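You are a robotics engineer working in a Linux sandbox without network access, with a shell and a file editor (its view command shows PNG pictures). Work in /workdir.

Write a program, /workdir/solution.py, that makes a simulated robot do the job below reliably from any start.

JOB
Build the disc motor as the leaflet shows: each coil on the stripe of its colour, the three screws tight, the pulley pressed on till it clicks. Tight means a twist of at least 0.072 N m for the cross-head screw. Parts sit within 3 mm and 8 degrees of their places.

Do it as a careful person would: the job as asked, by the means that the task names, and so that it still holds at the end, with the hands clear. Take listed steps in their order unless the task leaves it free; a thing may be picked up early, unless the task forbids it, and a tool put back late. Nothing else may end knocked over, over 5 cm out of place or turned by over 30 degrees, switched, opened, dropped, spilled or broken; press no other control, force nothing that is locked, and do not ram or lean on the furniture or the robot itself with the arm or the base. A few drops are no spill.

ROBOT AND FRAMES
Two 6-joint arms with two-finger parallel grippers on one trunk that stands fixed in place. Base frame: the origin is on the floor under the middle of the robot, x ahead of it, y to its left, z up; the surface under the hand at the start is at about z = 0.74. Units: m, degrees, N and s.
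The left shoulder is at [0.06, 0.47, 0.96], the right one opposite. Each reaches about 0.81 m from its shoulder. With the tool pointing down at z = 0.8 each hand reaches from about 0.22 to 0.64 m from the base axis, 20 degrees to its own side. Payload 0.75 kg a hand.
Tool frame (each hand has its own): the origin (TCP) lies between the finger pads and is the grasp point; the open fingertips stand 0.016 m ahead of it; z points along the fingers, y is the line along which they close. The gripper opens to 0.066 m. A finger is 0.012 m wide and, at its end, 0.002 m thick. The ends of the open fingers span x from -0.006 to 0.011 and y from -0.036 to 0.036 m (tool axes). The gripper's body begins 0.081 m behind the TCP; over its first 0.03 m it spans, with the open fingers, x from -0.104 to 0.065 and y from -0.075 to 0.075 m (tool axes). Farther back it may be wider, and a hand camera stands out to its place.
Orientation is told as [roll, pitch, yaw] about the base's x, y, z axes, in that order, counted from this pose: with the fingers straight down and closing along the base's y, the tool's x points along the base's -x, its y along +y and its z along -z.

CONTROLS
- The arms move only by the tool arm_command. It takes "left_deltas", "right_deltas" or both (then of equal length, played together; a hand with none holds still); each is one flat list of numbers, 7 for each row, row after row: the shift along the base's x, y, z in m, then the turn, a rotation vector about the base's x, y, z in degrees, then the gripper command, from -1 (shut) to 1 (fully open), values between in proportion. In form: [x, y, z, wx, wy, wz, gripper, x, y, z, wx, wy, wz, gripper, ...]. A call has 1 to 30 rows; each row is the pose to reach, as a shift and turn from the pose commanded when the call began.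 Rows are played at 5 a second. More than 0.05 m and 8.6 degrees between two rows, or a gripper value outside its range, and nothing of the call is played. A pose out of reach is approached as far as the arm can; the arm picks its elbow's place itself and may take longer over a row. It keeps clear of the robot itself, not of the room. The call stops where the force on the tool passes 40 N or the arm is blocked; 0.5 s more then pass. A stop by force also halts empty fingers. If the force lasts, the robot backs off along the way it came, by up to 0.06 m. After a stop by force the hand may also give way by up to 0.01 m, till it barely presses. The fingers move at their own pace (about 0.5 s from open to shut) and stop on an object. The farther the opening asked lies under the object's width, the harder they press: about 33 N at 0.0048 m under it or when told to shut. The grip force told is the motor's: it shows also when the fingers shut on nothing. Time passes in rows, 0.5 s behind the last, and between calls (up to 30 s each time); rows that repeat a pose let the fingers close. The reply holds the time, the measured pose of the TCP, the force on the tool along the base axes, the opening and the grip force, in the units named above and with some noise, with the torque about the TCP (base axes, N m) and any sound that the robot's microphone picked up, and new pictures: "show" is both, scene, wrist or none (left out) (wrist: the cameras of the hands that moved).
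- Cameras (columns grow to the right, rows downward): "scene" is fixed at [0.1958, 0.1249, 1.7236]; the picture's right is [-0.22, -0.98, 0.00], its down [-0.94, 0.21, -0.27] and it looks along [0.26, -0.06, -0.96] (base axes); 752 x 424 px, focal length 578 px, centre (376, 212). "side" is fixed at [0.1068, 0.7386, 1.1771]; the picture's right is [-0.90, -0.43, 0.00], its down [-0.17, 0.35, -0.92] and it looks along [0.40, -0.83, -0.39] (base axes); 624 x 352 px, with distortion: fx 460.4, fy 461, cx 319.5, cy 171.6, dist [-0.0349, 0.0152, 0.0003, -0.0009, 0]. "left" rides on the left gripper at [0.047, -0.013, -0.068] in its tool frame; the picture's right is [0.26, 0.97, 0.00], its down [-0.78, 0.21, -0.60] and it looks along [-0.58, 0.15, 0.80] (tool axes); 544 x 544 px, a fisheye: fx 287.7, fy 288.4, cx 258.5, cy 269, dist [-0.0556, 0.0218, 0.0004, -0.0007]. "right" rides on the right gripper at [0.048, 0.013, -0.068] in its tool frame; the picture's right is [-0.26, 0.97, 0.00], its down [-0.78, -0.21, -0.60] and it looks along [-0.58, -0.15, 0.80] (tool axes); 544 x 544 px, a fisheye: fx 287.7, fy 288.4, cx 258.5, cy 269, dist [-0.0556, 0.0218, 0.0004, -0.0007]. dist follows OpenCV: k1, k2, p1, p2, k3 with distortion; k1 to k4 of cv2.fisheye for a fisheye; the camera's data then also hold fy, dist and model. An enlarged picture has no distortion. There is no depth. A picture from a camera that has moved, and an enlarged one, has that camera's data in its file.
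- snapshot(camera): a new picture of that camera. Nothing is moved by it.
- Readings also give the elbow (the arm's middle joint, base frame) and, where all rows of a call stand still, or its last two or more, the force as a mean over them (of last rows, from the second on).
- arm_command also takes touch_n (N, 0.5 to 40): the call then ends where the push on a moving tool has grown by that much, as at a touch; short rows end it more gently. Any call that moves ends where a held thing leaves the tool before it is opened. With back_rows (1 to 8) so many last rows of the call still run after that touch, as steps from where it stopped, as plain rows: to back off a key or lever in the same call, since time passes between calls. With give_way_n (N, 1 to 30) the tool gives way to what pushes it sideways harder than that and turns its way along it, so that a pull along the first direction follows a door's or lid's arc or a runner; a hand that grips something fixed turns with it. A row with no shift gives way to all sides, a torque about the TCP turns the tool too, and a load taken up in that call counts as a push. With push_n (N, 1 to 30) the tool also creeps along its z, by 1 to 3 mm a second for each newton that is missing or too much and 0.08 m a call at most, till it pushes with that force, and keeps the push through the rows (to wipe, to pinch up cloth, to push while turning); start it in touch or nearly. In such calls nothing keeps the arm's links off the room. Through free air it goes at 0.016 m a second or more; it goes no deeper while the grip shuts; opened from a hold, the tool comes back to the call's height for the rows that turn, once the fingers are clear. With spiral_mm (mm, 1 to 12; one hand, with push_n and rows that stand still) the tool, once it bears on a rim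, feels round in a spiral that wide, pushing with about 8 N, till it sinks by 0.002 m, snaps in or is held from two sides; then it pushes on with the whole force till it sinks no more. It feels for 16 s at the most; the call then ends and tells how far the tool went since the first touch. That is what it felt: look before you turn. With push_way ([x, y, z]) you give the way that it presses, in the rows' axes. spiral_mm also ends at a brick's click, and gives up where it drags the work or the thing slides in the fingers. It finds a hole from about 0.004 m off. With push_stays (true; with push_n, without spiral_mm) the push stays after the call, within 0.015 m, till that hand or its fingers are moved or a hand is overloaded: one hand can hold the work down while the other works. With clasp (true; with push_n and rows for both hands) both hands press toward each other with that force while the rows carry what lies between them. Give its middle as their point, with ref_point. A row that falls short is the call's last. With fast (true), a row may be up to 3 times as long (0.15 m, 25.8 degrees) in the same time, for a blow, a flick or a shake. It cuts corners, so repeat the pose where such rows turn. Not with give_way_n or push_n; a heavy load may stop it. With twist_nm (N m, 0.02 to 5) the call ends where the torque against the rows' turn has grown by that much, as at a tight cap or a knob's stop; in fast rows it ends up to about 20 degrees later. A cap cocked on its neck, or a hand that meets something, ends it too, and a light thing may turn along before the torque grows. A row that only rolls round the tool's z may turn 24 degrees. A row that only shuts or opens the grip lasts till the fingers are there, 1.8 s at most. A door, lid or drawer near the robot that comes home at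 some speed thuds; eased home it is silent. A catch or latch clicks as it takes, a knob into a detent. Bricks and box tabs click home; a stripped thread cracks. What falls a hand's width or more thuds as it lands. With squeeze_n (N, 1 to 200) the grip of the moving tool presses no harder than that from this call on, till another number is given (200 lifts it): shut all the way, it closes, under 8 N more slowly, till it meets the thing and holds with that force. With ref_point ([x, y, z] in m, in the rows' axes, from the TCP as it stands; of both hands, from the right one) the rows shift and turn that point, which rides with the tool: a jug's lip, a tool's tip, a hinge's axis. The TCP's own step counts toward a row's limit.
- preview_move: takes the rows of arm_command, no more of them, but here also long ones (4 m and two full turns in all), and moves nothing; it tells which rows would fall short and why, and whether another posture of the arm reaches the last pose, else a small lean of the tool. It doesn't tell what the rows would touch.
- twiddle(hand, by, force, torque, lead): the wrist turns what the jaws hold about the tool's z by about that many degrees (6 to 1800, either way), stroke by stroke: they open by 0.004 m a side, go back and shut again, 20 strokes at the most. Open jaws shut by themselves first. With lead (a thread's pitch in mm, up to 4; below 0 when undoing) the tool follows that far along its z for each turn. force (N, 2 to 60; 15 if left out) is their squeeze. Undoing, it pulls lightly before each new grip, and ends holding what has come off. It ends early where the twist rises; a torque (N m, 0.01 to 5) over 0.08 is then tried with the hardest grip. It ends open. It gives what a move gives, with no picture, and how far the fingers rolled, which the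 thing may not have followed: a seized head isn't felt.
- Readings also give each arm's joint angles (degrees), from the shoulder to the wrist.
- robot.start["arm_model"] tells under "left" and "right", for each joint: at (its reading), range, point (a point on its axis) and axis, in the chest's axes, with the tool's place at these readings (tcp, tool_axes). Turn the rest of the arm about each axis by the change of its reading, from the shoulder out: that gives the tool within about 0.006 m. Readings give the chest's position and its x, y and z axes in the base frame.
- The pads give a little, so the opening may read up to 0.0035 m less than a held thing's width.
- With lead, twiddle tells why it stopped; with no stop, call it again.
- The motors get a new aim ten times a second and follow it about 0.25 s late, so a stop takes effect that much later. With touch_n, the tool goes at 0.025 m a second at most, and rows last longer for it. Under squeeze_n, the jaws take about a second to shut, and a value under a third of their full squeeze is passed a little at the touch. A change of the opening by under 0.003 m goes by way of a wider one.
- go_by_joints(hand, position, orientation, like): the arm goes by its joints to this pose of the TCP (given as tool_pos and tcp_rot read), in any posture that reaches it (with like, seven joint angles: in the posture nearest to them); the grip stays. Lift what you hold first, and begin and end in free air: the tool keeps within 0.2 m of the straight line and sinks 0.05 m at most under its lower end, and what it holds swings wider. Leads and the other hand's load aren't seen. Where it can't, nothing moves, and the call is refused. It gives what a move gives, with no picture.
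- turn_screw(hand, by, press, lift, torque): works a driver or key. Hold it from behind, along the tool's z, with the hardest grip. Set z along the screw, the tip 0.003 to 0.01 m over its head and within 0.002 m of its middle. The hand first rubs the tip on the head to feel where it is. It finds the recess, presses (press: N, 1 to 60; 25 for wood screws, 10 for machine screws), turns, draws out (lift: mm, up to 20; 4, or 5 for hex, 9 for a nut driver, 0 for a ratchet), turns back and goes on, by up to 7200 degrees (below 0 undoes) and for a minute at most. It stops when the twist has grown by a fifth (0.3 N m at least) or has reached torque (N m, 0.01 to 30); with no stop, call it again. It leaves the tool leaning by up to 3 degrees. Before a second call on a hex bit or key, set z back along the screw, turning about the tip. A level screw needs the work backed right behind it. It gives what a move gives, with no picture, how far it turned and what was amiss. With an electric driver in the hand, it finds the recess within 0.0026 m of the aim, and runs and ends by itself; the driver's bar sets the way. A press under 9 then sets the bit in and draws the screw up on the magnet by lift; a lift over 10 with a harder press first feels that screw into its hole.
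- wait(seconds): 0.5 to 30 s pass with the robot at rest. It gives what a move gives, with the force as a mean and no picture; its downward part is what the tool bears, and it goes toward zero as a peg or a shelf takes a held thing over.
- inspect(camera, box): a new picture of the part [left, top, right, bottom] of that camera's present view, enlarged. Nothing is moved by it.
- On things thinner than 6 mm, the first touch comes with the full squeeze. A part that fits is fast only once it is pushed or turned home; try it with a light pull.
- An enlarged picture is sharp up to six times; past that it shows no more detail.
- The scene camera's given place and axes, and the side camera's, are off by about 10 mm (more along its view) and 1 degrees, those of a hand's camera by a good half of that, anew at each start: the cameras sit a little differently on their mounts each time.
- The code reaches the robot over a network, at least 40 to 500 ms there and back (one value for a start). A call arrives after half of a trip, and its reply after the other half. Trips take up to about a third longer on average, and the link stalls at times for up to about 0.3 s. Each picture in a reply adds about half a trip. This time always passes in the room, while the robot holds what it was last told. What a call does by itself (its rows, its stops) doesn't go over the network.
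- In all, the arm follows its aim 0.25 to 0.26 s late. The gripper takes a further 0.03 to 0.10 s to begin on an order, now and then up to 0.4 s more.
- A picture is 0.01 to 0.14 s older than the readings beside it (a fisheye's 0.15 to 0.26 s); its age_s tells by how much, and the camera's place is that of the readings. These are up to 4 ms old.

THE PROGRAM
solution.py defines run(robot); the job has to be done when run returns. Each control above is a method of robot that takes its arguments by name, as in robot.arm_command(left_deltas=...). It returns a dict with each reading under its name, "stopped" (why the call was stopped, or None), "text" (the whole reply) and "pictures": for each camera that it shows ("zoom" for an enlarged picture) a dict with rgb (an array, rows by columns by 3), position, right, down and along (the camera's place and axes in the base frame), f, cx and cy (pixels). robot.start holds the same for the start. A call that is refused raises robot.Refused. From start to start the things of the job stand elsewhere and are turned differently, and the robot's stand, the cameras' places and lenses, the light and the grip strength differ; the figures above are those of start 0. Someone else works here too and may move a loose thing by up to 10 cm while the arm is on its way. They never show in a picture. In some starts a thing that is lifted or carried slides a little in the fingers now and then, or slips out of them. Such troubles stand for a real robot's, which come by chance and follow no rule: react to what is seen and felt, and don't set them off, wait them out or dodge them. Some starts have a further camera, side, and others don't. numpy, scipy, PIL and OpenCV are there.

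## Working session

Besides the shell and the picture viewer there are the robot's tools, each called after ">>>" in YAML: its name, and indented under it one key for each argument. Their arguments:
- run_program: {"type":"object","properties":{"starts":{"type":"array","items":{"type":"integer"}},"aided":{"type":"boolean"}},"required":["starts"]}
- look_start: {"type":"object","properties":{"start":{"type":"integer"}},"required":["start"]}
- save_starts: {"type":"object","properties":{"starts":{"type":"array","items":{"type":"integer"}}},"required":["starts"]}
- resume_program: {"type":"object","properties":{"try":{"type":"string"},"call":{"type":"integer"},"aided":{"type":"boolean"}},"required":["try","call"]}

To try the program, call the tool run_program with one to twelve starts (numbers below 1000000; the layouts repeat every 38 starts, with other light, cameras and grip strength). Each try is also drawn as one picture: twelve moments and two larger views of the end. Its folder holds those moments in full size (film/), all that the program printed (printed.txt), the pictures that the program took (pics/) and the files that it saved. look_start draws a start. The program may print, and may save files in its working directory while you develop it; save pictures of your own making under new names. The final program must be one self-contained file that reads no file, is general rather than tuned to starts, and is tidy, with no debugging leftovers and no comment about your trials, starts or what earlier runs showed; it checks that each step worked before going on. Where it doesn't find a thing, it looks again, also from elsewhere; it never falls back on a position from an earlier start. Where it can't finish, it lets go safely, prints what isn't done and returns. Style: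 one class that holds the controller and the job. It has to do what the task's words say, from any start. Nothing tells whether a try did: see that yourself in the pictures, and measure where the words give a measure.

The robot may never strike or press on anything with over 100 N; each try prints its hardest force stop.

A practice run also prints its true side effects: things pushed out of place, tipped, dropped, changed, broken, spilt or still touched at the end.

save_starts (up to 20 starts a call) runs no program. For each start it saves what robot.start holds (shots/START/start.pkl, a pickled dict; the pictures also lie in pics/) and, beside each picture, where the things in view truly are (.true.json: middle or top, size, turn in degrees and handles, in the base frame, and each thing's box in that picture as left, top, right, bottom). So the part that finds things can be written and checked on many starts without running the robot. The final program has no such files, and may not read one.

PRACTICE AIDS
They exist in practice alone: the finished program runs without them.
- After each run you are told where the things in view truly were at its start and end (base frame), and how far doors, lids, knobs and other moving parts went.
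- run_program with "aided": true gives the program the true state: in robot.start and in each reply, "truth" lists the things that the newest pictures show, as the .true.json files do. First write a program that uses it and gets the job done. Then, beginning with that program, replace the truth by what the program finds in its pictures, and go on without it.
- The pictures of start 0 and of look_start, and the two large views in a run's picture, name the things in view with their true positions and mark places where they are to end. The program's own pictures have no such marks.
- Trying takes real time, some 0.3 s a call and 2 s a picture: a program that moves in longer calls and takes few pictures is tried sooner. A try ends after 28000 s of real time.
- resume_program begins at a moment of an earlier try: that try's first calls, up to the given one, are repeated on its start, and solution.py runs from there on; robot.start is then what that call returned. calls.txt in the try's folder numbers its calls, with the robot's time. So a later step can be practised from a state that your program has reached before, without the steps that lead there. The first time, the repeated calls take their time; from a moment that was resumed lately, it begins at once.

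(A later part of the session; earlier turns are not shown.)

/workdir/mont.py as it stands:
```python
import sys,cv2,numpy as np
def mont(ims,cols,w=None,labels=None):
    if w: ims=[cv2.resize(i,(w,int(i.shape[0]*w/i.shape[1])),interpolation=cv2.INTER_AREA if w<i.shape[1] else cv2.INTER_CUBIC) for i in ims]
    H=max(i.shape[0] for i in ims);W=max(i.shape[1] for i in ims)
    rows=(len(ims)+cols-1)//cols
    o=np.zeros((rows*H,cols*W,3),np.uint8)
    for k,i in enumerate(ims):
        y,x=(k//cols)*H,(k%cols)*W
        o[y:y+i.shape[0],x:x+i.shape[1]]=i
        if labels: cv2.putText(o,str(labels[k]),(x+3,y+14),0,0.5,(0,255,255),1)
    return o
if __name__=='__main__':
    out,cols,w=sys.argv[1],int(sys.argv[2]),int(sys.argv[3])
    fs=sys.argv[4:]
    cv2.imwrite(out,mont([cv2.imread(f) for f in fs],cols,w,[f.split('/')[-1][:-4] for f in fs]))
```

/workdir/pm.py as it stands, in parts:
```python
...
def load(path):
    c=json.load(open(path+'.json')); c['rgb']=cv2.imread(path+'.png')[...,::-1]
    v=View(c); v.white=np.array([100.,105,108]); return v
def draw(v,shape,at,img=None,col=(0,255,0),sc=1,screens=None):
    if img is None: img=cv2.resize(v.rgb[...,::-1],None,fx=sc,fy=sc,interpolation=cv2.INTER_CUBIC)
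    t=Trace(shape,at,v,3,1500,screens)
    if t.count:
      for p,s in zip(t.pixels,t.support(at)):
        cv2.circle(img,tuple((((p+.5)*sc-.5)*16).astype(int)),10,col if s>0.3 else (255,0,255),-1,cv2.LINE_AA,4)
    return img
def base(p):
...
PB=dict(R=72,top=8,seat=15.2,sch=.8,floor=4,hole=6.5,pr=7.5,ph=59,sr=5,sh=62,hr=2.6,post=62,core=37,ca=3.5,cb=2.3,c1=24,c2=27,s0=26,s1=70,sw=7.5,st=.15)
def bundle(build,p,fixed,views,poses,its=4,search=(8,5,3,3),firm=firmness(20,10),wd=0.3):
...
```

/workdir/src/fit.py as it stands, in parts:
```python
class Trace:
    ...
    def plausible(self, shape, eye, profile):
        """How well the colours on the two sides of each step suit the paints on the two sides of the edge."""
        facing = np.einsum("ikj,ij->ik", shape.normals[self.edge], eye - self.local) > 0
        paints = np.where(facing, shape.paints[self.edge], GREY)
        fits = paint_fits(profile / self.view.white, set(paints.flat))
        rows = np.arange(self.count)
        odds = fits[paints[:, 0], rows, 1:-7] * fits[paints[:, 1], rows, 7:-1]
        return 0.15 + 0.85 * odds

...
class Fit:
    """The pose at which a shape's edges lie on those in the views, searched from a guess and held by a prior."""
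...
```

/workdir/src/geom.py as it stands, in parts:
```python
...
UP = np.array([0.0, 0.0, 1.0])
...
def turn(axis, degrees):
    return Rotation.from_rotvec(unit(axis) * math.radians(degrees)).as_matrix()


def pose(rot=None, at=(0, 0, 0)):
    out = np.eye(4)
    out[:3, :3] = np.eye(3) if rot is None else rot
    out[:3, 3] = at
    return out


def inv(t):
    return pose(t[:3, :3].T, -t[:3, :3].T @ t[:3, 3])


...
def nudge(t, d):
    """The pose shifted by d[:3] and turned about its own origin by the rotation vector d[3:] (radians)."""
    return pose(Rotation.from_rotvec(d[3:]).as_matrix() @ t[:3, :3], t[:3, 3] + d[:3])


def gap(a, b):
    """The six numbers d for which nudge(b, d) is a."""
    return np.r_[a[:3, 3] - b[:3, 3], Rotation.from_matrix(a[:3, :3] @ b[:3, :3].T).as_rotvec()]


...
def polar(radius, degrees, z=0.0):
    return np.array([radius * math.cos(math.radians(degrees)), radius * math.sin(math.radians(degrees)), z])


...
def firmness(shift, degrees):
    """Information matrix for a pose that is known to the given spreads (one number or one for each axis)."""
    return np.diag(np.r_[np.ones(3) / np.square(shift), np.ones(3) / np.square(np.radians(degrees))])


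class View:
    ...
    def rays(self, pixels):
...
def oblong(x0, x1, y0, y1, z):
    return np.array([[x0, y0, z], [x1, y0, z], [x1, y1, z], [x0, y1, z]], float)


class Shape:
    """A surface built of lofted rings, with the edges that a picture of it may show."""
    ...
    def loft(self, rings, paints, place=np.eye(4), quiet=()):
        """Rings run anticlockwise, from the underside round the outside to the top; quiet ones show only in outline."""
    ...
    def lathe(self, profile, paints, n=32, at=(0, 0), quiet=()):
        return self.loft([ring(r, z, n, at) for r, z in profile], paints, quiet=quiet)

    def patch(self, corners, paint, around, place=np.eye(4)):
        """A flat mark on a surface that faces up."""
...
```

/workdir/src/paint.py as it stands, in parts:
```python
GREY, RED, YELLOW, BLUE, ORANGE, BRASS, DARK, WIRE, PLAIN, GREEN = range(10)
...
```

View /workdir/v/a.png

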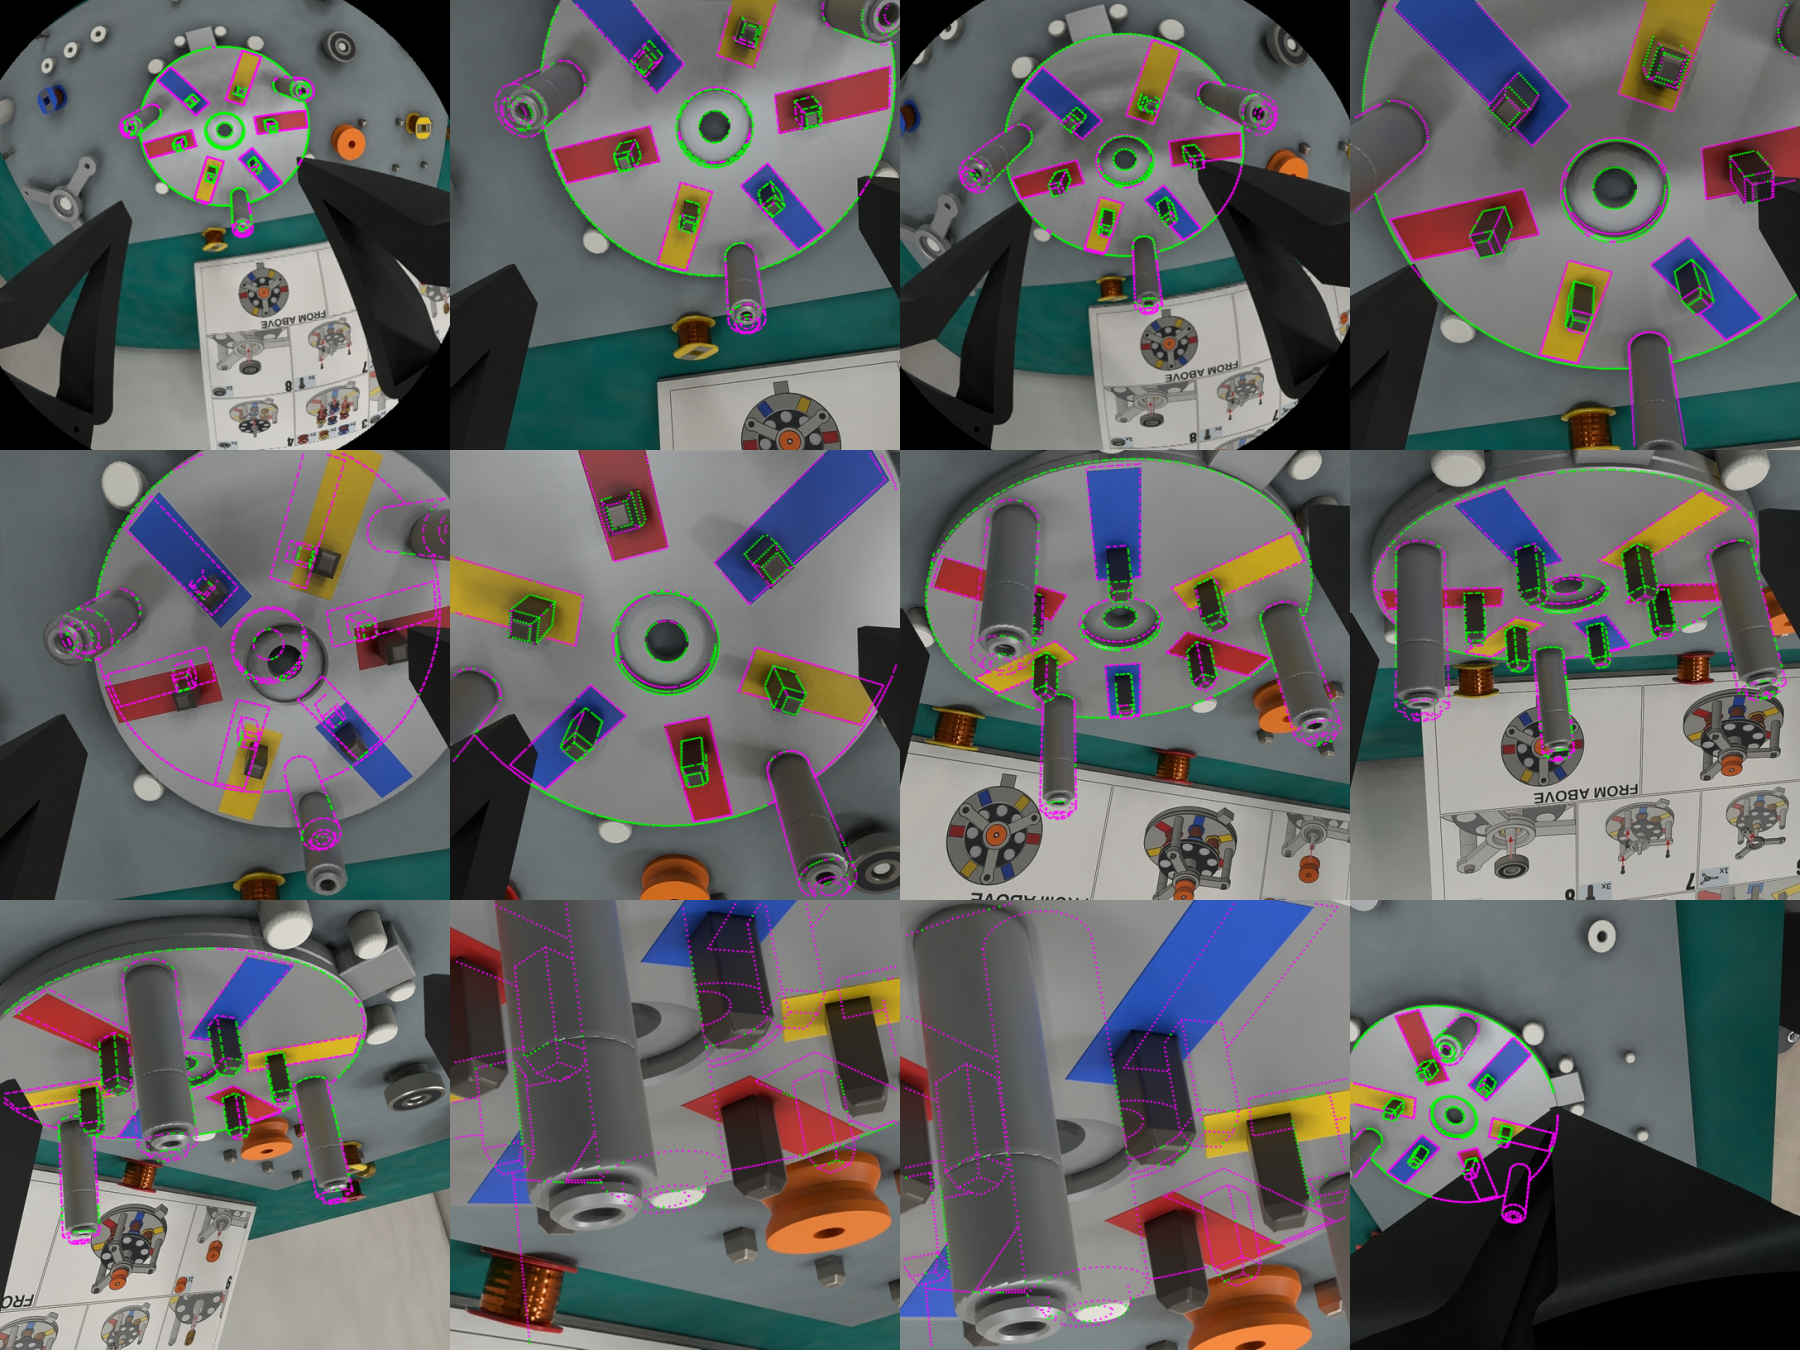

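```bash
cd /workdir; sed -i 's/odds = fits\[paints\[:, 0\], rows, 1:-7\] \* fits\[paints\[:, 1\], rows, 7:-1\]/odds = fits[paints[:, 0], rows, 7:-1] * fits[paints[:, 1], rows, 1:-7]/' src/fit.py
cat > t3.py <<'E'
from pm import *
from mont import mont
import pickle
names,P=pickle.load(open('bp.pkl','rb'))
V=[load(n) for n in names]
P[9]=P[8];P[10]=P[8];P[4]=P[3]
p={k:v*75/72 for k,v in PB.items()}; p.update(ph=60,sh=63,top=11,floor=7,c1=28,c2=31,pr=7.5,st=.15)
s=base(p); rng=np.random.default_rng(0)
for i,v in enumerate(V):
    fs=[Fit(s,nudge(P[i],np.r_[rng.normal(0,3,3)+(0,0,-8),rng.normal(0,.01,3)]),[v],firmness(20,6),(60,30,15,8,4),300) for _ in range(6)]
    P[i]=max(fs,key=lambda f:f.score).at
for it in range(3): p,P=bundle(base,p,['R','top'],V,P,search=(8,5,3))
s=base(p)
for v,a in zip(V,P):
    f=Fit(s,a,[v],firmness(20,6),(4,),300); 
    c=pose(None,(480,-70,749))@inv(f.at)@v.at
    print(round(f.score,2),np.round(gap(c,v.told)*np.r_[1,1,1,[57.3]*3],2),np.round(np.sqrt(np.diag(np.linalg.inv(f.info)))*np.r_[1,1,1,[57.3]*3],2))
cv2.imwrite('v/a.png',mont([draw(V[i],s,P[i]) for i in (3,5,6,8,9,10)],3,544))
pickle.dump((names,P),open('bp2.pkl','wb'))
E
python3 t3.py
```

```text
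seat=15.27(0.01) sch=1.02(0.01) floor=5.93(0.02) hole=6.93(0.02) pr=7.02(0.01) ph=59.00(0.02) sr=4.76(0.01) sh=62.17(0.02) hr=2.72(0.02) post=64.34(0.01) core=38.19(0.01) ca=3.70(0.00) cb=2.40(0.01) c1=27.10(0.02) c2=29.43(0.02) s0=27.17(0.01) s1=72.38(0.02) sw=8.02(0.01) st=-0.00(0.01)
seat=15.27(0.01) sch=1.02(0.01) floor=5.93(0.02) hole=6.93(0.02) pr=7.02(0.01) ph=59.00(0.02) sr=4.78(0.01) sh=62.17(0.02) hr=2.75(0.02) post=64.34(0.01) core=38.19(0.01) ca=3.69(0.00) cb=2.54(0.01) c1=27.09(0.02) c2=29.36(0.02) s0=27.17(0.01) s1=72.38(0.02) sw=8.02(0.01) st=-0.00(0.01)
seat=15.27(0.01) sch=1.03(0.01) floor=5.93(0.02) hole=6.93(0.02) pr=7.02(0.01) ph=59.00(0.02) sr=4.77(0.01) sh=62.16(0.02) hr=2.72(0.02) post=64.34(0.01) core=38.19(0.01) ca=3.69(0.00) cb=2.52(0.01) c1=27.08(0.02) c2=29.37(0.02) s0=27.17(0.01) s1=72.38(0.02) sw=8.02(0.01) st=-0.00(0.01)
0.77 [ 6.49 -4.27 -9.23 -1.45  0.49  1.12] [0.13 0.1  0.28 0.24 0.2  0.1 ]
0.83 [ 6.83 -3.65 -9.45 -1.59  0.56  1.08] [0.07 0.05 0.14 0.11 0.1  0.05]
0.74 [ 6.34 -3.21 -9.4  -1.61  0.49  1.39] [0.08 0.07 0.14 0.17 0.12 0.08]
0.8 [ 6.31 -3.18 -9.57 -1.62  0.5   1.33] [0.06 0.04 0.11 0.1  0.09 0.04]
0.79 [ -0.2   -6.83 -17.19  -2.41   1.54   0.98] [0.05 0.04 0.11 0.11 0.09 0.05]
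0.77 [ 3.53  3.36 -8.08 -2.19  1.01  1.35] [0.04 0.07 0.11 0.11 0.1  0.05]
0.78 [ 8.47  0.85 -7.7  -1.86  0.71  2.02] [0.11 0.08 0.1  0.07 0.07 0.06]
0.76 [14.6  -0.43 -4.77 -1.79 -1.05  1.36] [0.14 0.06 0.08 0.06 0.06 0.07]
0.73 [ 4.28 10.42 -5.9  -0.26  1.09  3.45] [0.11 0.15 0.09 0.06 0.06 0.05]
0.72 [ 4.31 10.37 -5.85 -0.2   1.07  3.5 ] [0.08 0.11 0.06 0.02 0.03 0.03]
0.74 [ 4.59 10.64 -6.04 -0.24  1.11  3.49] [0.07 0.1  0.06 0.02 0.03 0.03]
0.65 [ 4.14  1.54 -7.9  -2.2   0.95  1.27] [0.22 0.18 0.44 0.18 0.19 0.09]
```

View /workdir/v/a.png

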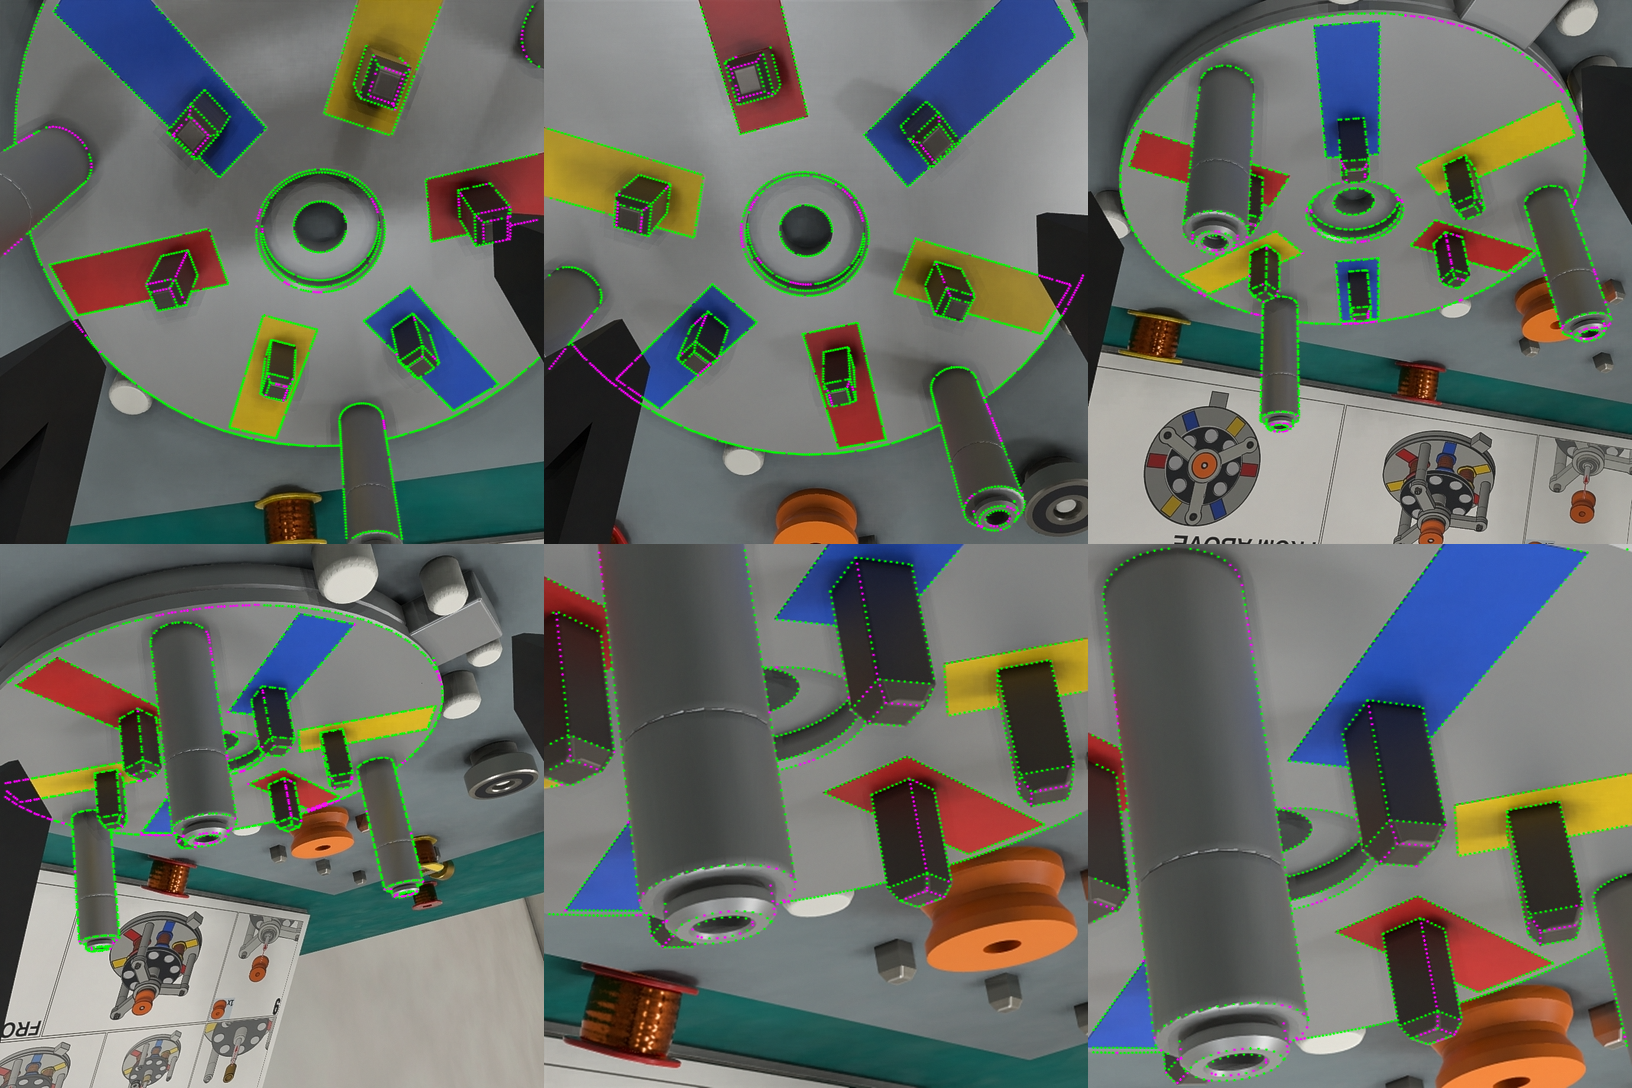

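```bash
cd /workdir; cat >> pm.py <<'E'
def clipped(r,hx,hy,z,n=24):
    a=np.arange(n)*2*np.pi/n; c,s=np.cos(a),np.sin(a)
    k=np.minimum(r,np.minimum(hx/np.maximum(abs(c),1e-9),hy/np.maximum(abs(s),1e-9)))
    return np.c_[k*c,k*s,np.full(n,float(z))]
def coil(p,col=RED):
    h=p['h']/2; f=p['f']
    fl=lambda z: clipped(p['r'],p['hx'],p['hy'],z); wi=lambda z: clipped(p['wr'],p['wx'],p['wy'],z); ho=lambda z: clipped(99,p['a'],p['a'],z)
    s=Shape().loft([ho(h),ho(-h),fl(-h),fl(f-h),wi(f-h),wi(h-f),fl(h-f),fl(h),ho(h)],[col,col,col,col,WIRE,col,col,col],quiet=(0,))
    for a,b in ((p['a']+p['g'],p['s1']),(-p['s1'],-p['a']-p['g'])): s.patch(oblong(a,b,-p['sw'],p['sw'],h+p['st']),PLAIN,col)
    return s
PC=dict(h=19,f=1.5,r=14.2,hx=13,hy=12,wr=11.5,wx=11,wy=10,a=4,g=.3,s1=12,sw=4.5,st=.1)
def pulley(p):
    h=p['h']/2
    return Shape().lathe([(p['b'],h),(p['b'],-h),(p['r'],-h),(p['r'],-p['z1']),(p['g'],-p['z2']),(p['g'],p['z2']),(p['r'],p['z1']),(p['r'],h),(p['b'],h)],ORANGE,quiet=(0,))
PP=dict(h=16,b=4,r=16,z1=4.5,z2=.6,g=13)
def sleeve(p):
    h=p['h']/2;c=p['c'];e=p['e']
    return Shape().lathe([(p['b'],h-c),(p['b'],c-h),(p['b']+c,-h),(p['r']-e,-h),(p['r'],e-h),(p['r'],h-e),(p['r']-e,h),(p['b']+c,h),(p['b'],h-c)],BRASS,quiet=(0,))
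PS=dict(h=13,b=5.2,r=9,c=.7,e=.3)
def bearing(p):
    h=p['h']/2;c=p['c'];e=p['e']
    return Shape().lathe([(p['b'],h-c),(p['b'],c-h),(p['b']+c,-h),(p['s0'],-h),(p['s1'],-h),(p['r']-e,-h),(p['r'],e-h),(p['r'],h-e),(p['r']-e,h),(p['s1'],h),(p['s0'],h),(p['b']+c,h),(p['b'],h-c)],[GREY,GREY,GREY,DARK,GREY,GREY,GREY,GREY,GREY,DARK,GREY,GREY],quiet=(0,))
PBe=dict(h=9,b=5.1,r=15,c=.8,e=.8,s0=8,s1=12.7)
def screw(p):
    return Shape().lathe([(0,-10),(p['s']-.5,-10),(p['s'],-9.5),(p['s'],p['z0']),(p['r'],p['z0']),(p['r'],p['z1']),(p['t'],10),(0,10)],DARK,24,quiet=(0,2,3,7))
PSc=dict(s=2.5,z0=6,r=4.6,z1=9,t=3.8)
def rotor(p):
    s=Shape().lathe([(0,0),(5,0),(5,14),(8,14),(8,p['d0']),(p['R'],p['d0']),(p['R'],p['d1']),(p['hr'],p['d1']),(p['hr'],p['hz']),(p['r1'],p['hz']),(p['r1'],p['z1']-.8),(p['r2'],p['z1']),(p['r2'],82.5),(p['r2']-1,83.5),(0,83.5)],[GREY]*4+[DARK]*3+[GREY]*7,48,quiet=(0,14))
    for k in range(8): s.lathe([(p['mr'],p['d1']),(p['mr'],p['d1']+p['mh']),(0,p['d1']+p['mh'])],GREY,16,polar(p['m'],45*k)[:2],quiet=(0,))
    return s
PR=dict(d0=31,d1=36,R=50,hr=10,hz=44,r1=5,z1=67,r2=4,mr=7.5,mh=.4,m=38)
def plate(p):
    s=Shape().lathe([(p['hole'],p['floor']),(p['hole'],0),(p['hr'],0),(p['hr'],p['hz']),(p['seat']+p['ch'],p['hz']),(p['seat'],p['hz']-p['ch']),(p['seat'],p['floor']),(p['hole'],p['floor'])],PLAIN,quiet=(0,))
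    for k in range(3):
        T=pose(turn(UP,120*k))
        s.loft([oblong(40,40,0,0,p['a0']),oblong(18,57,-p['aw'],p['aw'],p['a0']),oblong(18,57,-p['aw'],p['aw'],p['a1']),oblong(40,40,0,0,p['a1'])],PLAIN,T)
        s.lathe([(p['eh'],p['e1']),(p['eh'],p['e0']),(p['er'],p['e0']),(p['er'],p['e1']),(p['eh'],p['e1'])],PLAIN,24,polar(64,120*k)[:2],quiet=(0,))
    return s
PPl=dict(hole=9,floor=3,hr=19.5,hz=10,seat=15.2,ch=1,a0=0.01,a1=6,aw=7,eh=2.9,e0=0,e1=6.01,er=10)
def multi(s,v,G,n=40,sig=8,rs=.03,searches=(60,30,15,8,4),firm=firmness(20,5),yaw=0,seed=0):
    rng=np.random.default_rng(seed)
    fs=[]
    for _ in range(n):
        g=nudge(G,np.r_[rng.normal(0,sig,3),rng.normal(0,rs,3)]); g=g@pose(turn(UP,rng.uniform(-yaw,yaw)))
        fs.append(Fit(s,g,[v],firm,searches,200))
    return max(fs,key=lambda f:f.score)
def guess(v,px,C,R):
    C=np.array(C,float); d=np.linalg.norm(C-v.at[:3,3]); return pose(R,v.at[:3,3]+v.rays(np.array(px,float))*d)
E
cat > t4.py <<'E'
from pm import *
from mont import mont
A='runs/004_start0/pics/';B='runs/005_start0/pics/'
out=[]
def do(build,p,fixed,items,**k):
    V=[load(i[0]) for i in items]; P=[]
    for v,i in zip(V,items):
        b=(lambda q,i=i:build(q,i[4])) if len(i)>4 else build
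        G=guess(v,i[1],i[2],i[3])
        if build is rotor: G=G@pose(None,(0,0,-36))
        f=multi(b(p),v,G,n=25,**k); P.append(f.at)
    b=(lambda q:build(q,GREY)) if build is coil else build
    for _ in range(2): p,P=bundle(b,p,fixed,V,P,search=(8,5,3))
    for v,a in zip(V,P):
        f=Fit(b(p),a,[v],firmness(20,6),(4,),300); print('  ',round(f.score,2),np.round(a[:3,3],1),np.round(a[:3,2],3))
        out.append(draw(v,b(p),a))
Z=lambda a:turn(UP,a)
do(coil,PC,['hx'],[(B+'041_zoom',(252,305),(392,-222,758),Z(-176),BLUE),(B+'083_zoom',(310,305),(492,144,758),Z(-88),YELLOW),(B+'089_zoom',(255,278),(550,313,749),Z(163),RED),(A+'061_zoom',(168,260),(492,144,758),Z(-88),YELLOW)],sig=3)
do(pulley,PP,['r'],[(B+'101_zoom',(293,255),(507,46,757),Z(0)),(A+'056_zoom',(163,312),(507,46,757),Z(0))],sig=3)
do(sleeve,PS,['r'],[(B+'095_zoom',(198,275),(506,229,749),Z(4)@turn((1,0,0),90)),(A+'065_zoom',(175,252),(506,229,749),Z(4)@turn((1,0,0),90)),(A+'061_zoom',(450,345),(506,229,749),Z(4)@turn((1,0,0),90))],sig=3)
do(bearing,PBe,['r'],[(B+'107_zoom',(257,255),(415,45,761),Z(0)),(B+'113_zoom',(250,258),(415,45,761),Z(0)),(A+'052_zoom',(180,255),(415,45,761),Z(0))],sig=3)
cv2.imwrite('v/a.png',mont(out,4,450)); out.clear()
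do(screw,PSc,[],[(B+'029_zoom',(198,312),(320,-211,759),Z(0)),(B+'035_zoom',(236,345),(320,-211,759),Z(0))],sig=2)
do(rotor,PR,['R'],[(B+'071_zoom',(238,290),(376,202,785),Z(127)),(B+'077_zoom',(258,90),(376,202,785),Z(127)),(A+'071_zoom',(176,190),(376,202,785),Z(127))],sig=5,yaw=22)
do(plate,PPl,['e0'],[(B+'047_zoom',(250,245),(505,-260,765),Z(0)),(B+'053_zoom',(287,225),(505,-260,765),Z(0)),(A+'030_zoom',(298,135),(505,-260,765),Z(0))],sig=5)
cv2.imwrite('v/b.png',mont(out,4,450))
E
python3 t4.py
```

```text
h=18.39(0.03) f=0.90(0.01) r=13.94(0.02) hy=11.91(0.02) wr=10.28(0.02) wx=10.17(0.04) wy=9.80(0.03) a=4.11(0.02) g=-0.09(0.03) s1=11.74(0.02) sw=5.19(0.01) st=0.41(0.01)
h=18.39(0.03) f=0.90(0.01) r=13.94(0.02) hy=11.91(0.02) wr=10.26(0.02) wx=10.17(0.04) wy=9.79(0.03) a=4.11(0.02) g=-0.07(0.03) s1=11.74(0.02) sw=5.19(0.01) st=0.42(0.01)
   0.6 [ 392.5 -227.7  769.8] [-0.031 -0.023  0.999]
   0.73 [500.6 149.4 759.3] [-0.016  0.011  1.   ]
   0.68 [549.5 311.7 746.7] [0.015 0.023 1.   ]
   0.75 [495.5 140.4 758.7] [0.023 0.006 1.   ]
h=15.93(0.03) b=3.99(0.03) z1=5.01(0.02) z2=1.20(0.02) g=13.22(0.02)
h=15.93(0.03) b=3.99(0.03) z1=5.01(0.02) z2=1.20(0.02) g=13.23(0.02)
   0.64 [508.1  48.4 752.9] [0.038 0.011 0.999]
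   0.69 [511.6  43.9 756.3] [ 0.024 -0.001  1.   ]
h=13.18(0.05) b=5.12(0.01) c=0.63(0.01) e=0.40(0.01)
h=13.12(0.05) b=5.12(0.01) c=0.63(0.02) e=0.40(0.01)
   0.67 [501.  225.3 749.6] [ 0.107 -0.994  0.018]
   0.53 [509.5 224.7 747.4] [ 0.118 -0.993  0.008]
   0.61 [505.4 226.8 746.7] [ 0.097 -0.995  0.002]
h=9.01(0.02) b=4.96(0.01) c=0.48(0.02) e=0.61(0.01) s0=7.84(0.01) s1=12.40(0.01)
h=9.01(0.02) b=4.96(0.01) c=0.48(0.02) e=0.61(0.01) s0=7.85(0.01) s1=12.40(0.01)
   0.68 [413.2  44.7 758.2] [0.051 0.015 0.999]
   0.72 [412.1  44.9 760.6] [ 0.038 -0.001  0.999]
   0.71 [419.6  43.3 760.4] [ 0.031 -0.001  1.   ]
s=2.56(0.02) z0=5.74(0.04) r=4.63(0.03) z1=9.04(0.03) t=3.80(0.04)
s=2.57(0.02) z0=5.73(0.04) r=4.62(0.03) z1=9.04(0.03) t=3.79(0.04)
   0.63 [ 325.3 -218.2  766.2] [-0.025  0.005  1.   ]
   0.52 [ 322.5 -208.   766. ] [-0.025 -0.035  0.999]
d0=29.52(0.08) d1=34.95(0.06) hr=10.91(0.01) hz=45.61(0.06) r1=4.70(0.02) z1=65.84(0.06) r2=3.40(0.02) mr=8.98(0.01) mh=0.27(0.02) m=38.37(0.02)
d0=28.96(0.08) d1=34.37(0.06) hr=10.87(0.01) hz=45.14(0.06) r1=4.71(0.02) z1=65.02(0.06) r2=3.40(0.01) mr=8.98(0.01) mh=0.28(0.02) m=38.37(0.02)
   0.73 [371.9 190.  745.3] [0.047 0.049 0.998]
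   0.75 [371.9 199.3 743.2] [0.038 0.008 0.999]
   0.74 [376.8 198.3 745.2] [0.034 0.005 0.999]
hole=10.51(0.02) floor=2.98(0.06) hr=21.90(0.02) hz=9.60(0.05) seat=16.24(0.02) ch=-0.02(0.02) a0=0.05(0.06) a1=5.33(0.05) aw=7.88(0.01) eh=2.97(0.03) e1=5.64(0.05) er=10.52(0.02)
hole=10.48(0.02) floor=3.61(0.06) hr=21.97(0.02) hz=9.02(0.05) seat=15.10(0.02) ch=0.06(0.02) a0=0.04(0.06) a1=5.32(0.05) aw=7.88(0.01) eh=2.96(0.03) e1=5.57(0.05) er=10.52(0.02)
   0.52 [ 502.2 -276.7  773.6] [-0.026  0.001  1.   ]
   0.67 [ 501.3 -258.7  773.5] [-0.028 -0.016  0.999]
   0.71 [ 501.2 -255.5  773.2] [-0.024 -0.021  0.999]
```

View /workdir/v/a.png

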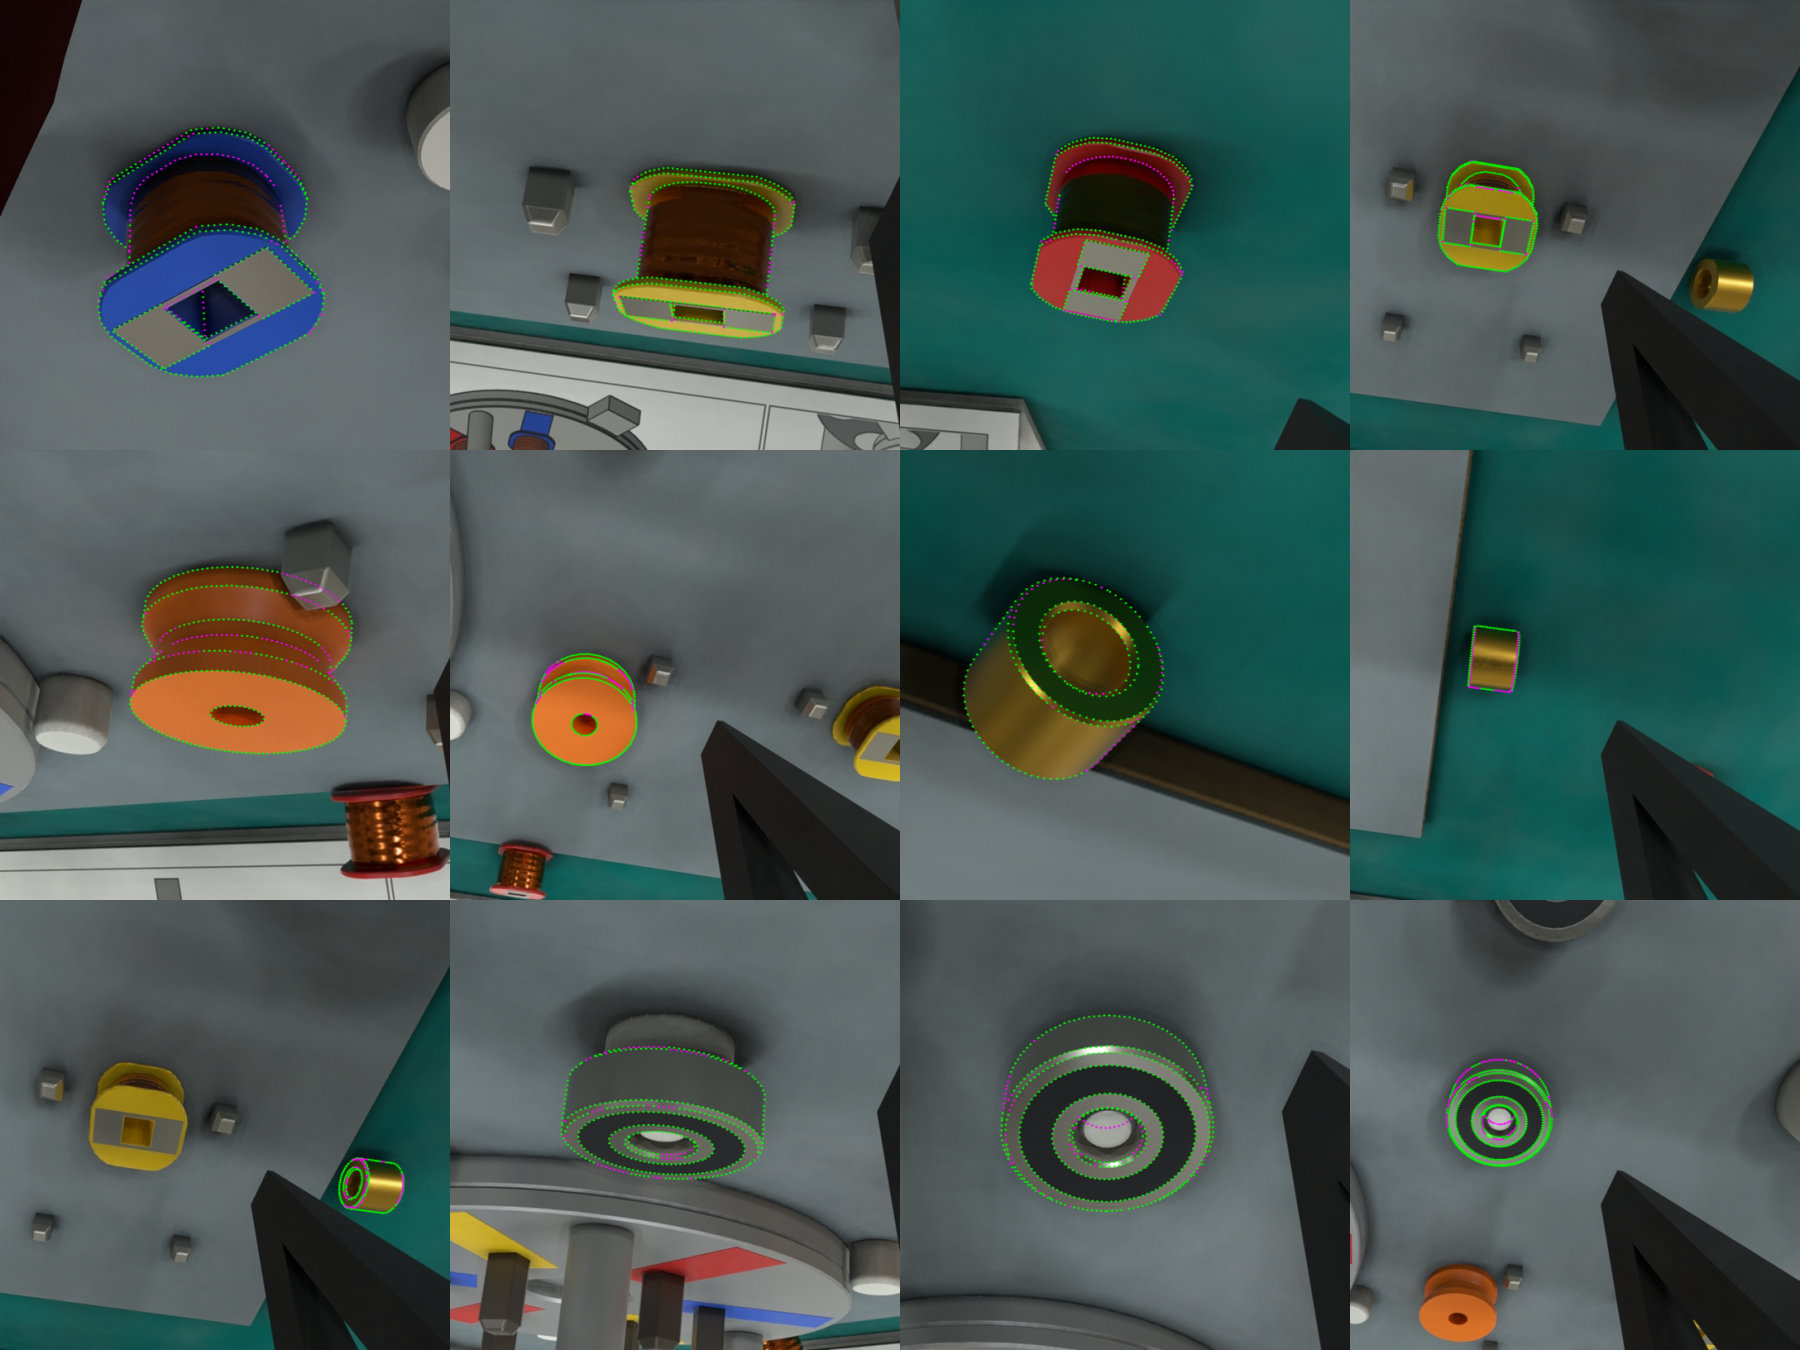

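View /workdir/v/b.png

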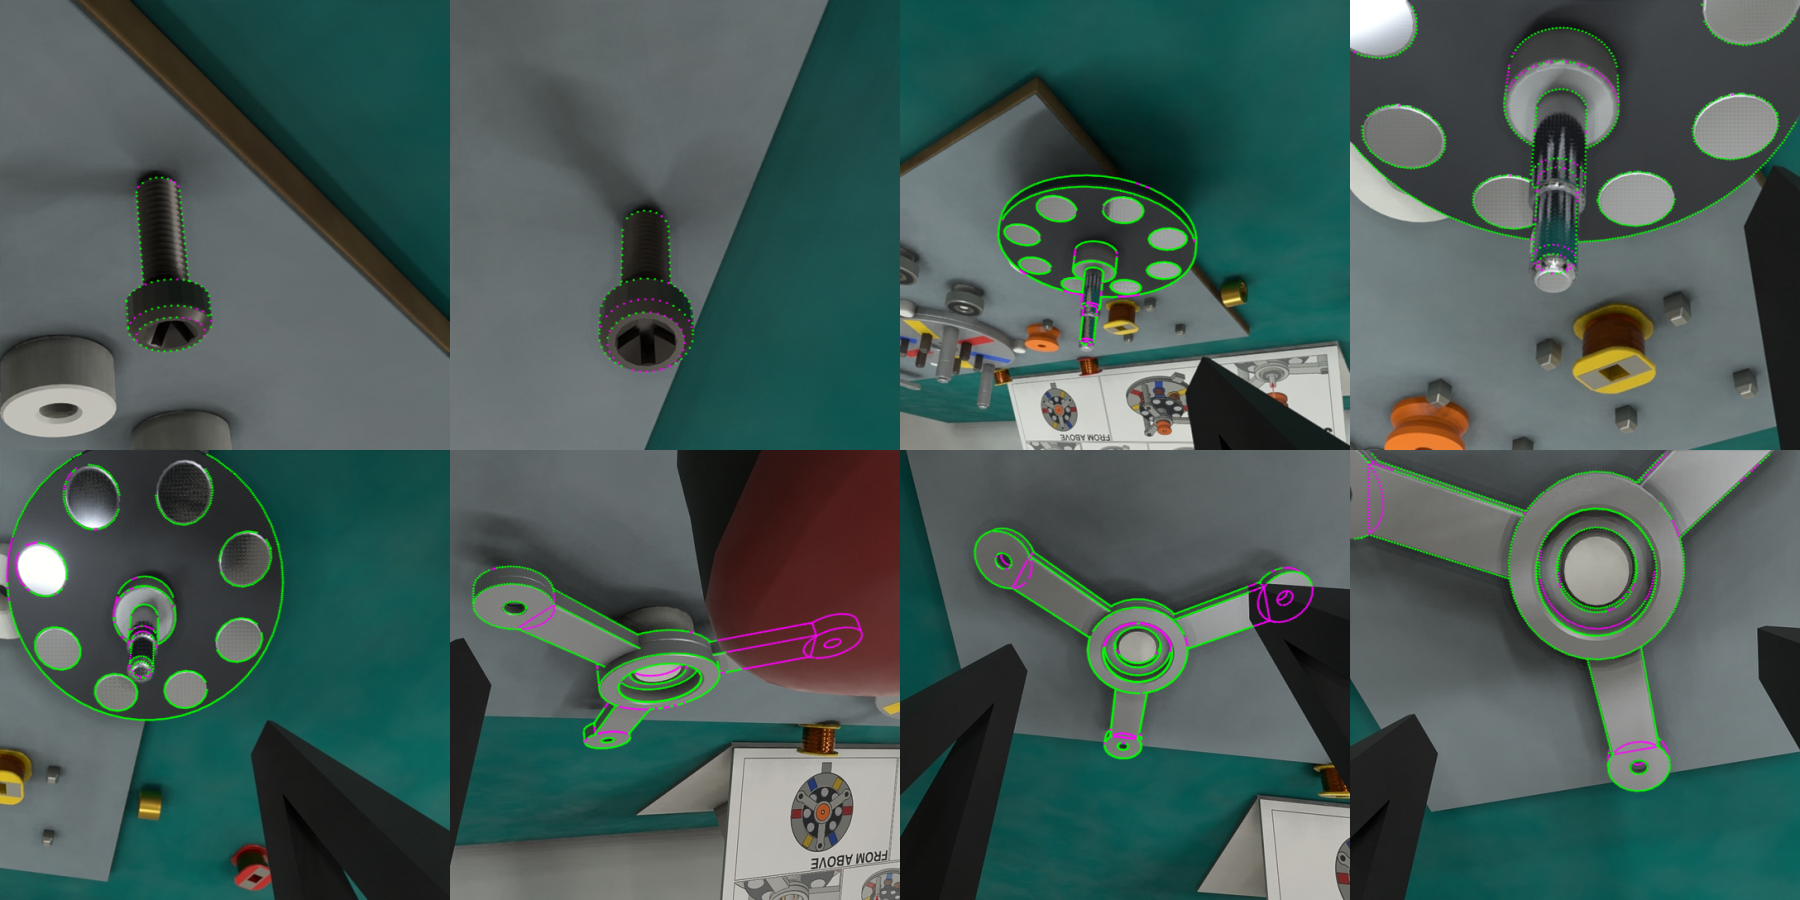

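```bash
cd /workdir; python3 -c "
import cv2
from mont import mont
A='runs/004_start0/pics/';B='runs/005_start0/pics/'
def c(f,x,y,h): 
    i=cv2.imread(f+'.png')[max(0,y-h):y+h,max(0,x-h):x+h]; return (255*(i/255.)**.7).astype('uint8')
cv2.imwrite('v/a.png',mont([c(B+'041_zoom',252,305,165),c(B+'083_zoom',310,305,125),c(B+'089_zoom',255,278,125),c(A+'061_zoom',168,260,75),c(B+'077_zoom',258,190,180),c(B+'061_zoom',290,270,130)[::-1,::-1]],3,560))"
```

```text
(no output)
```

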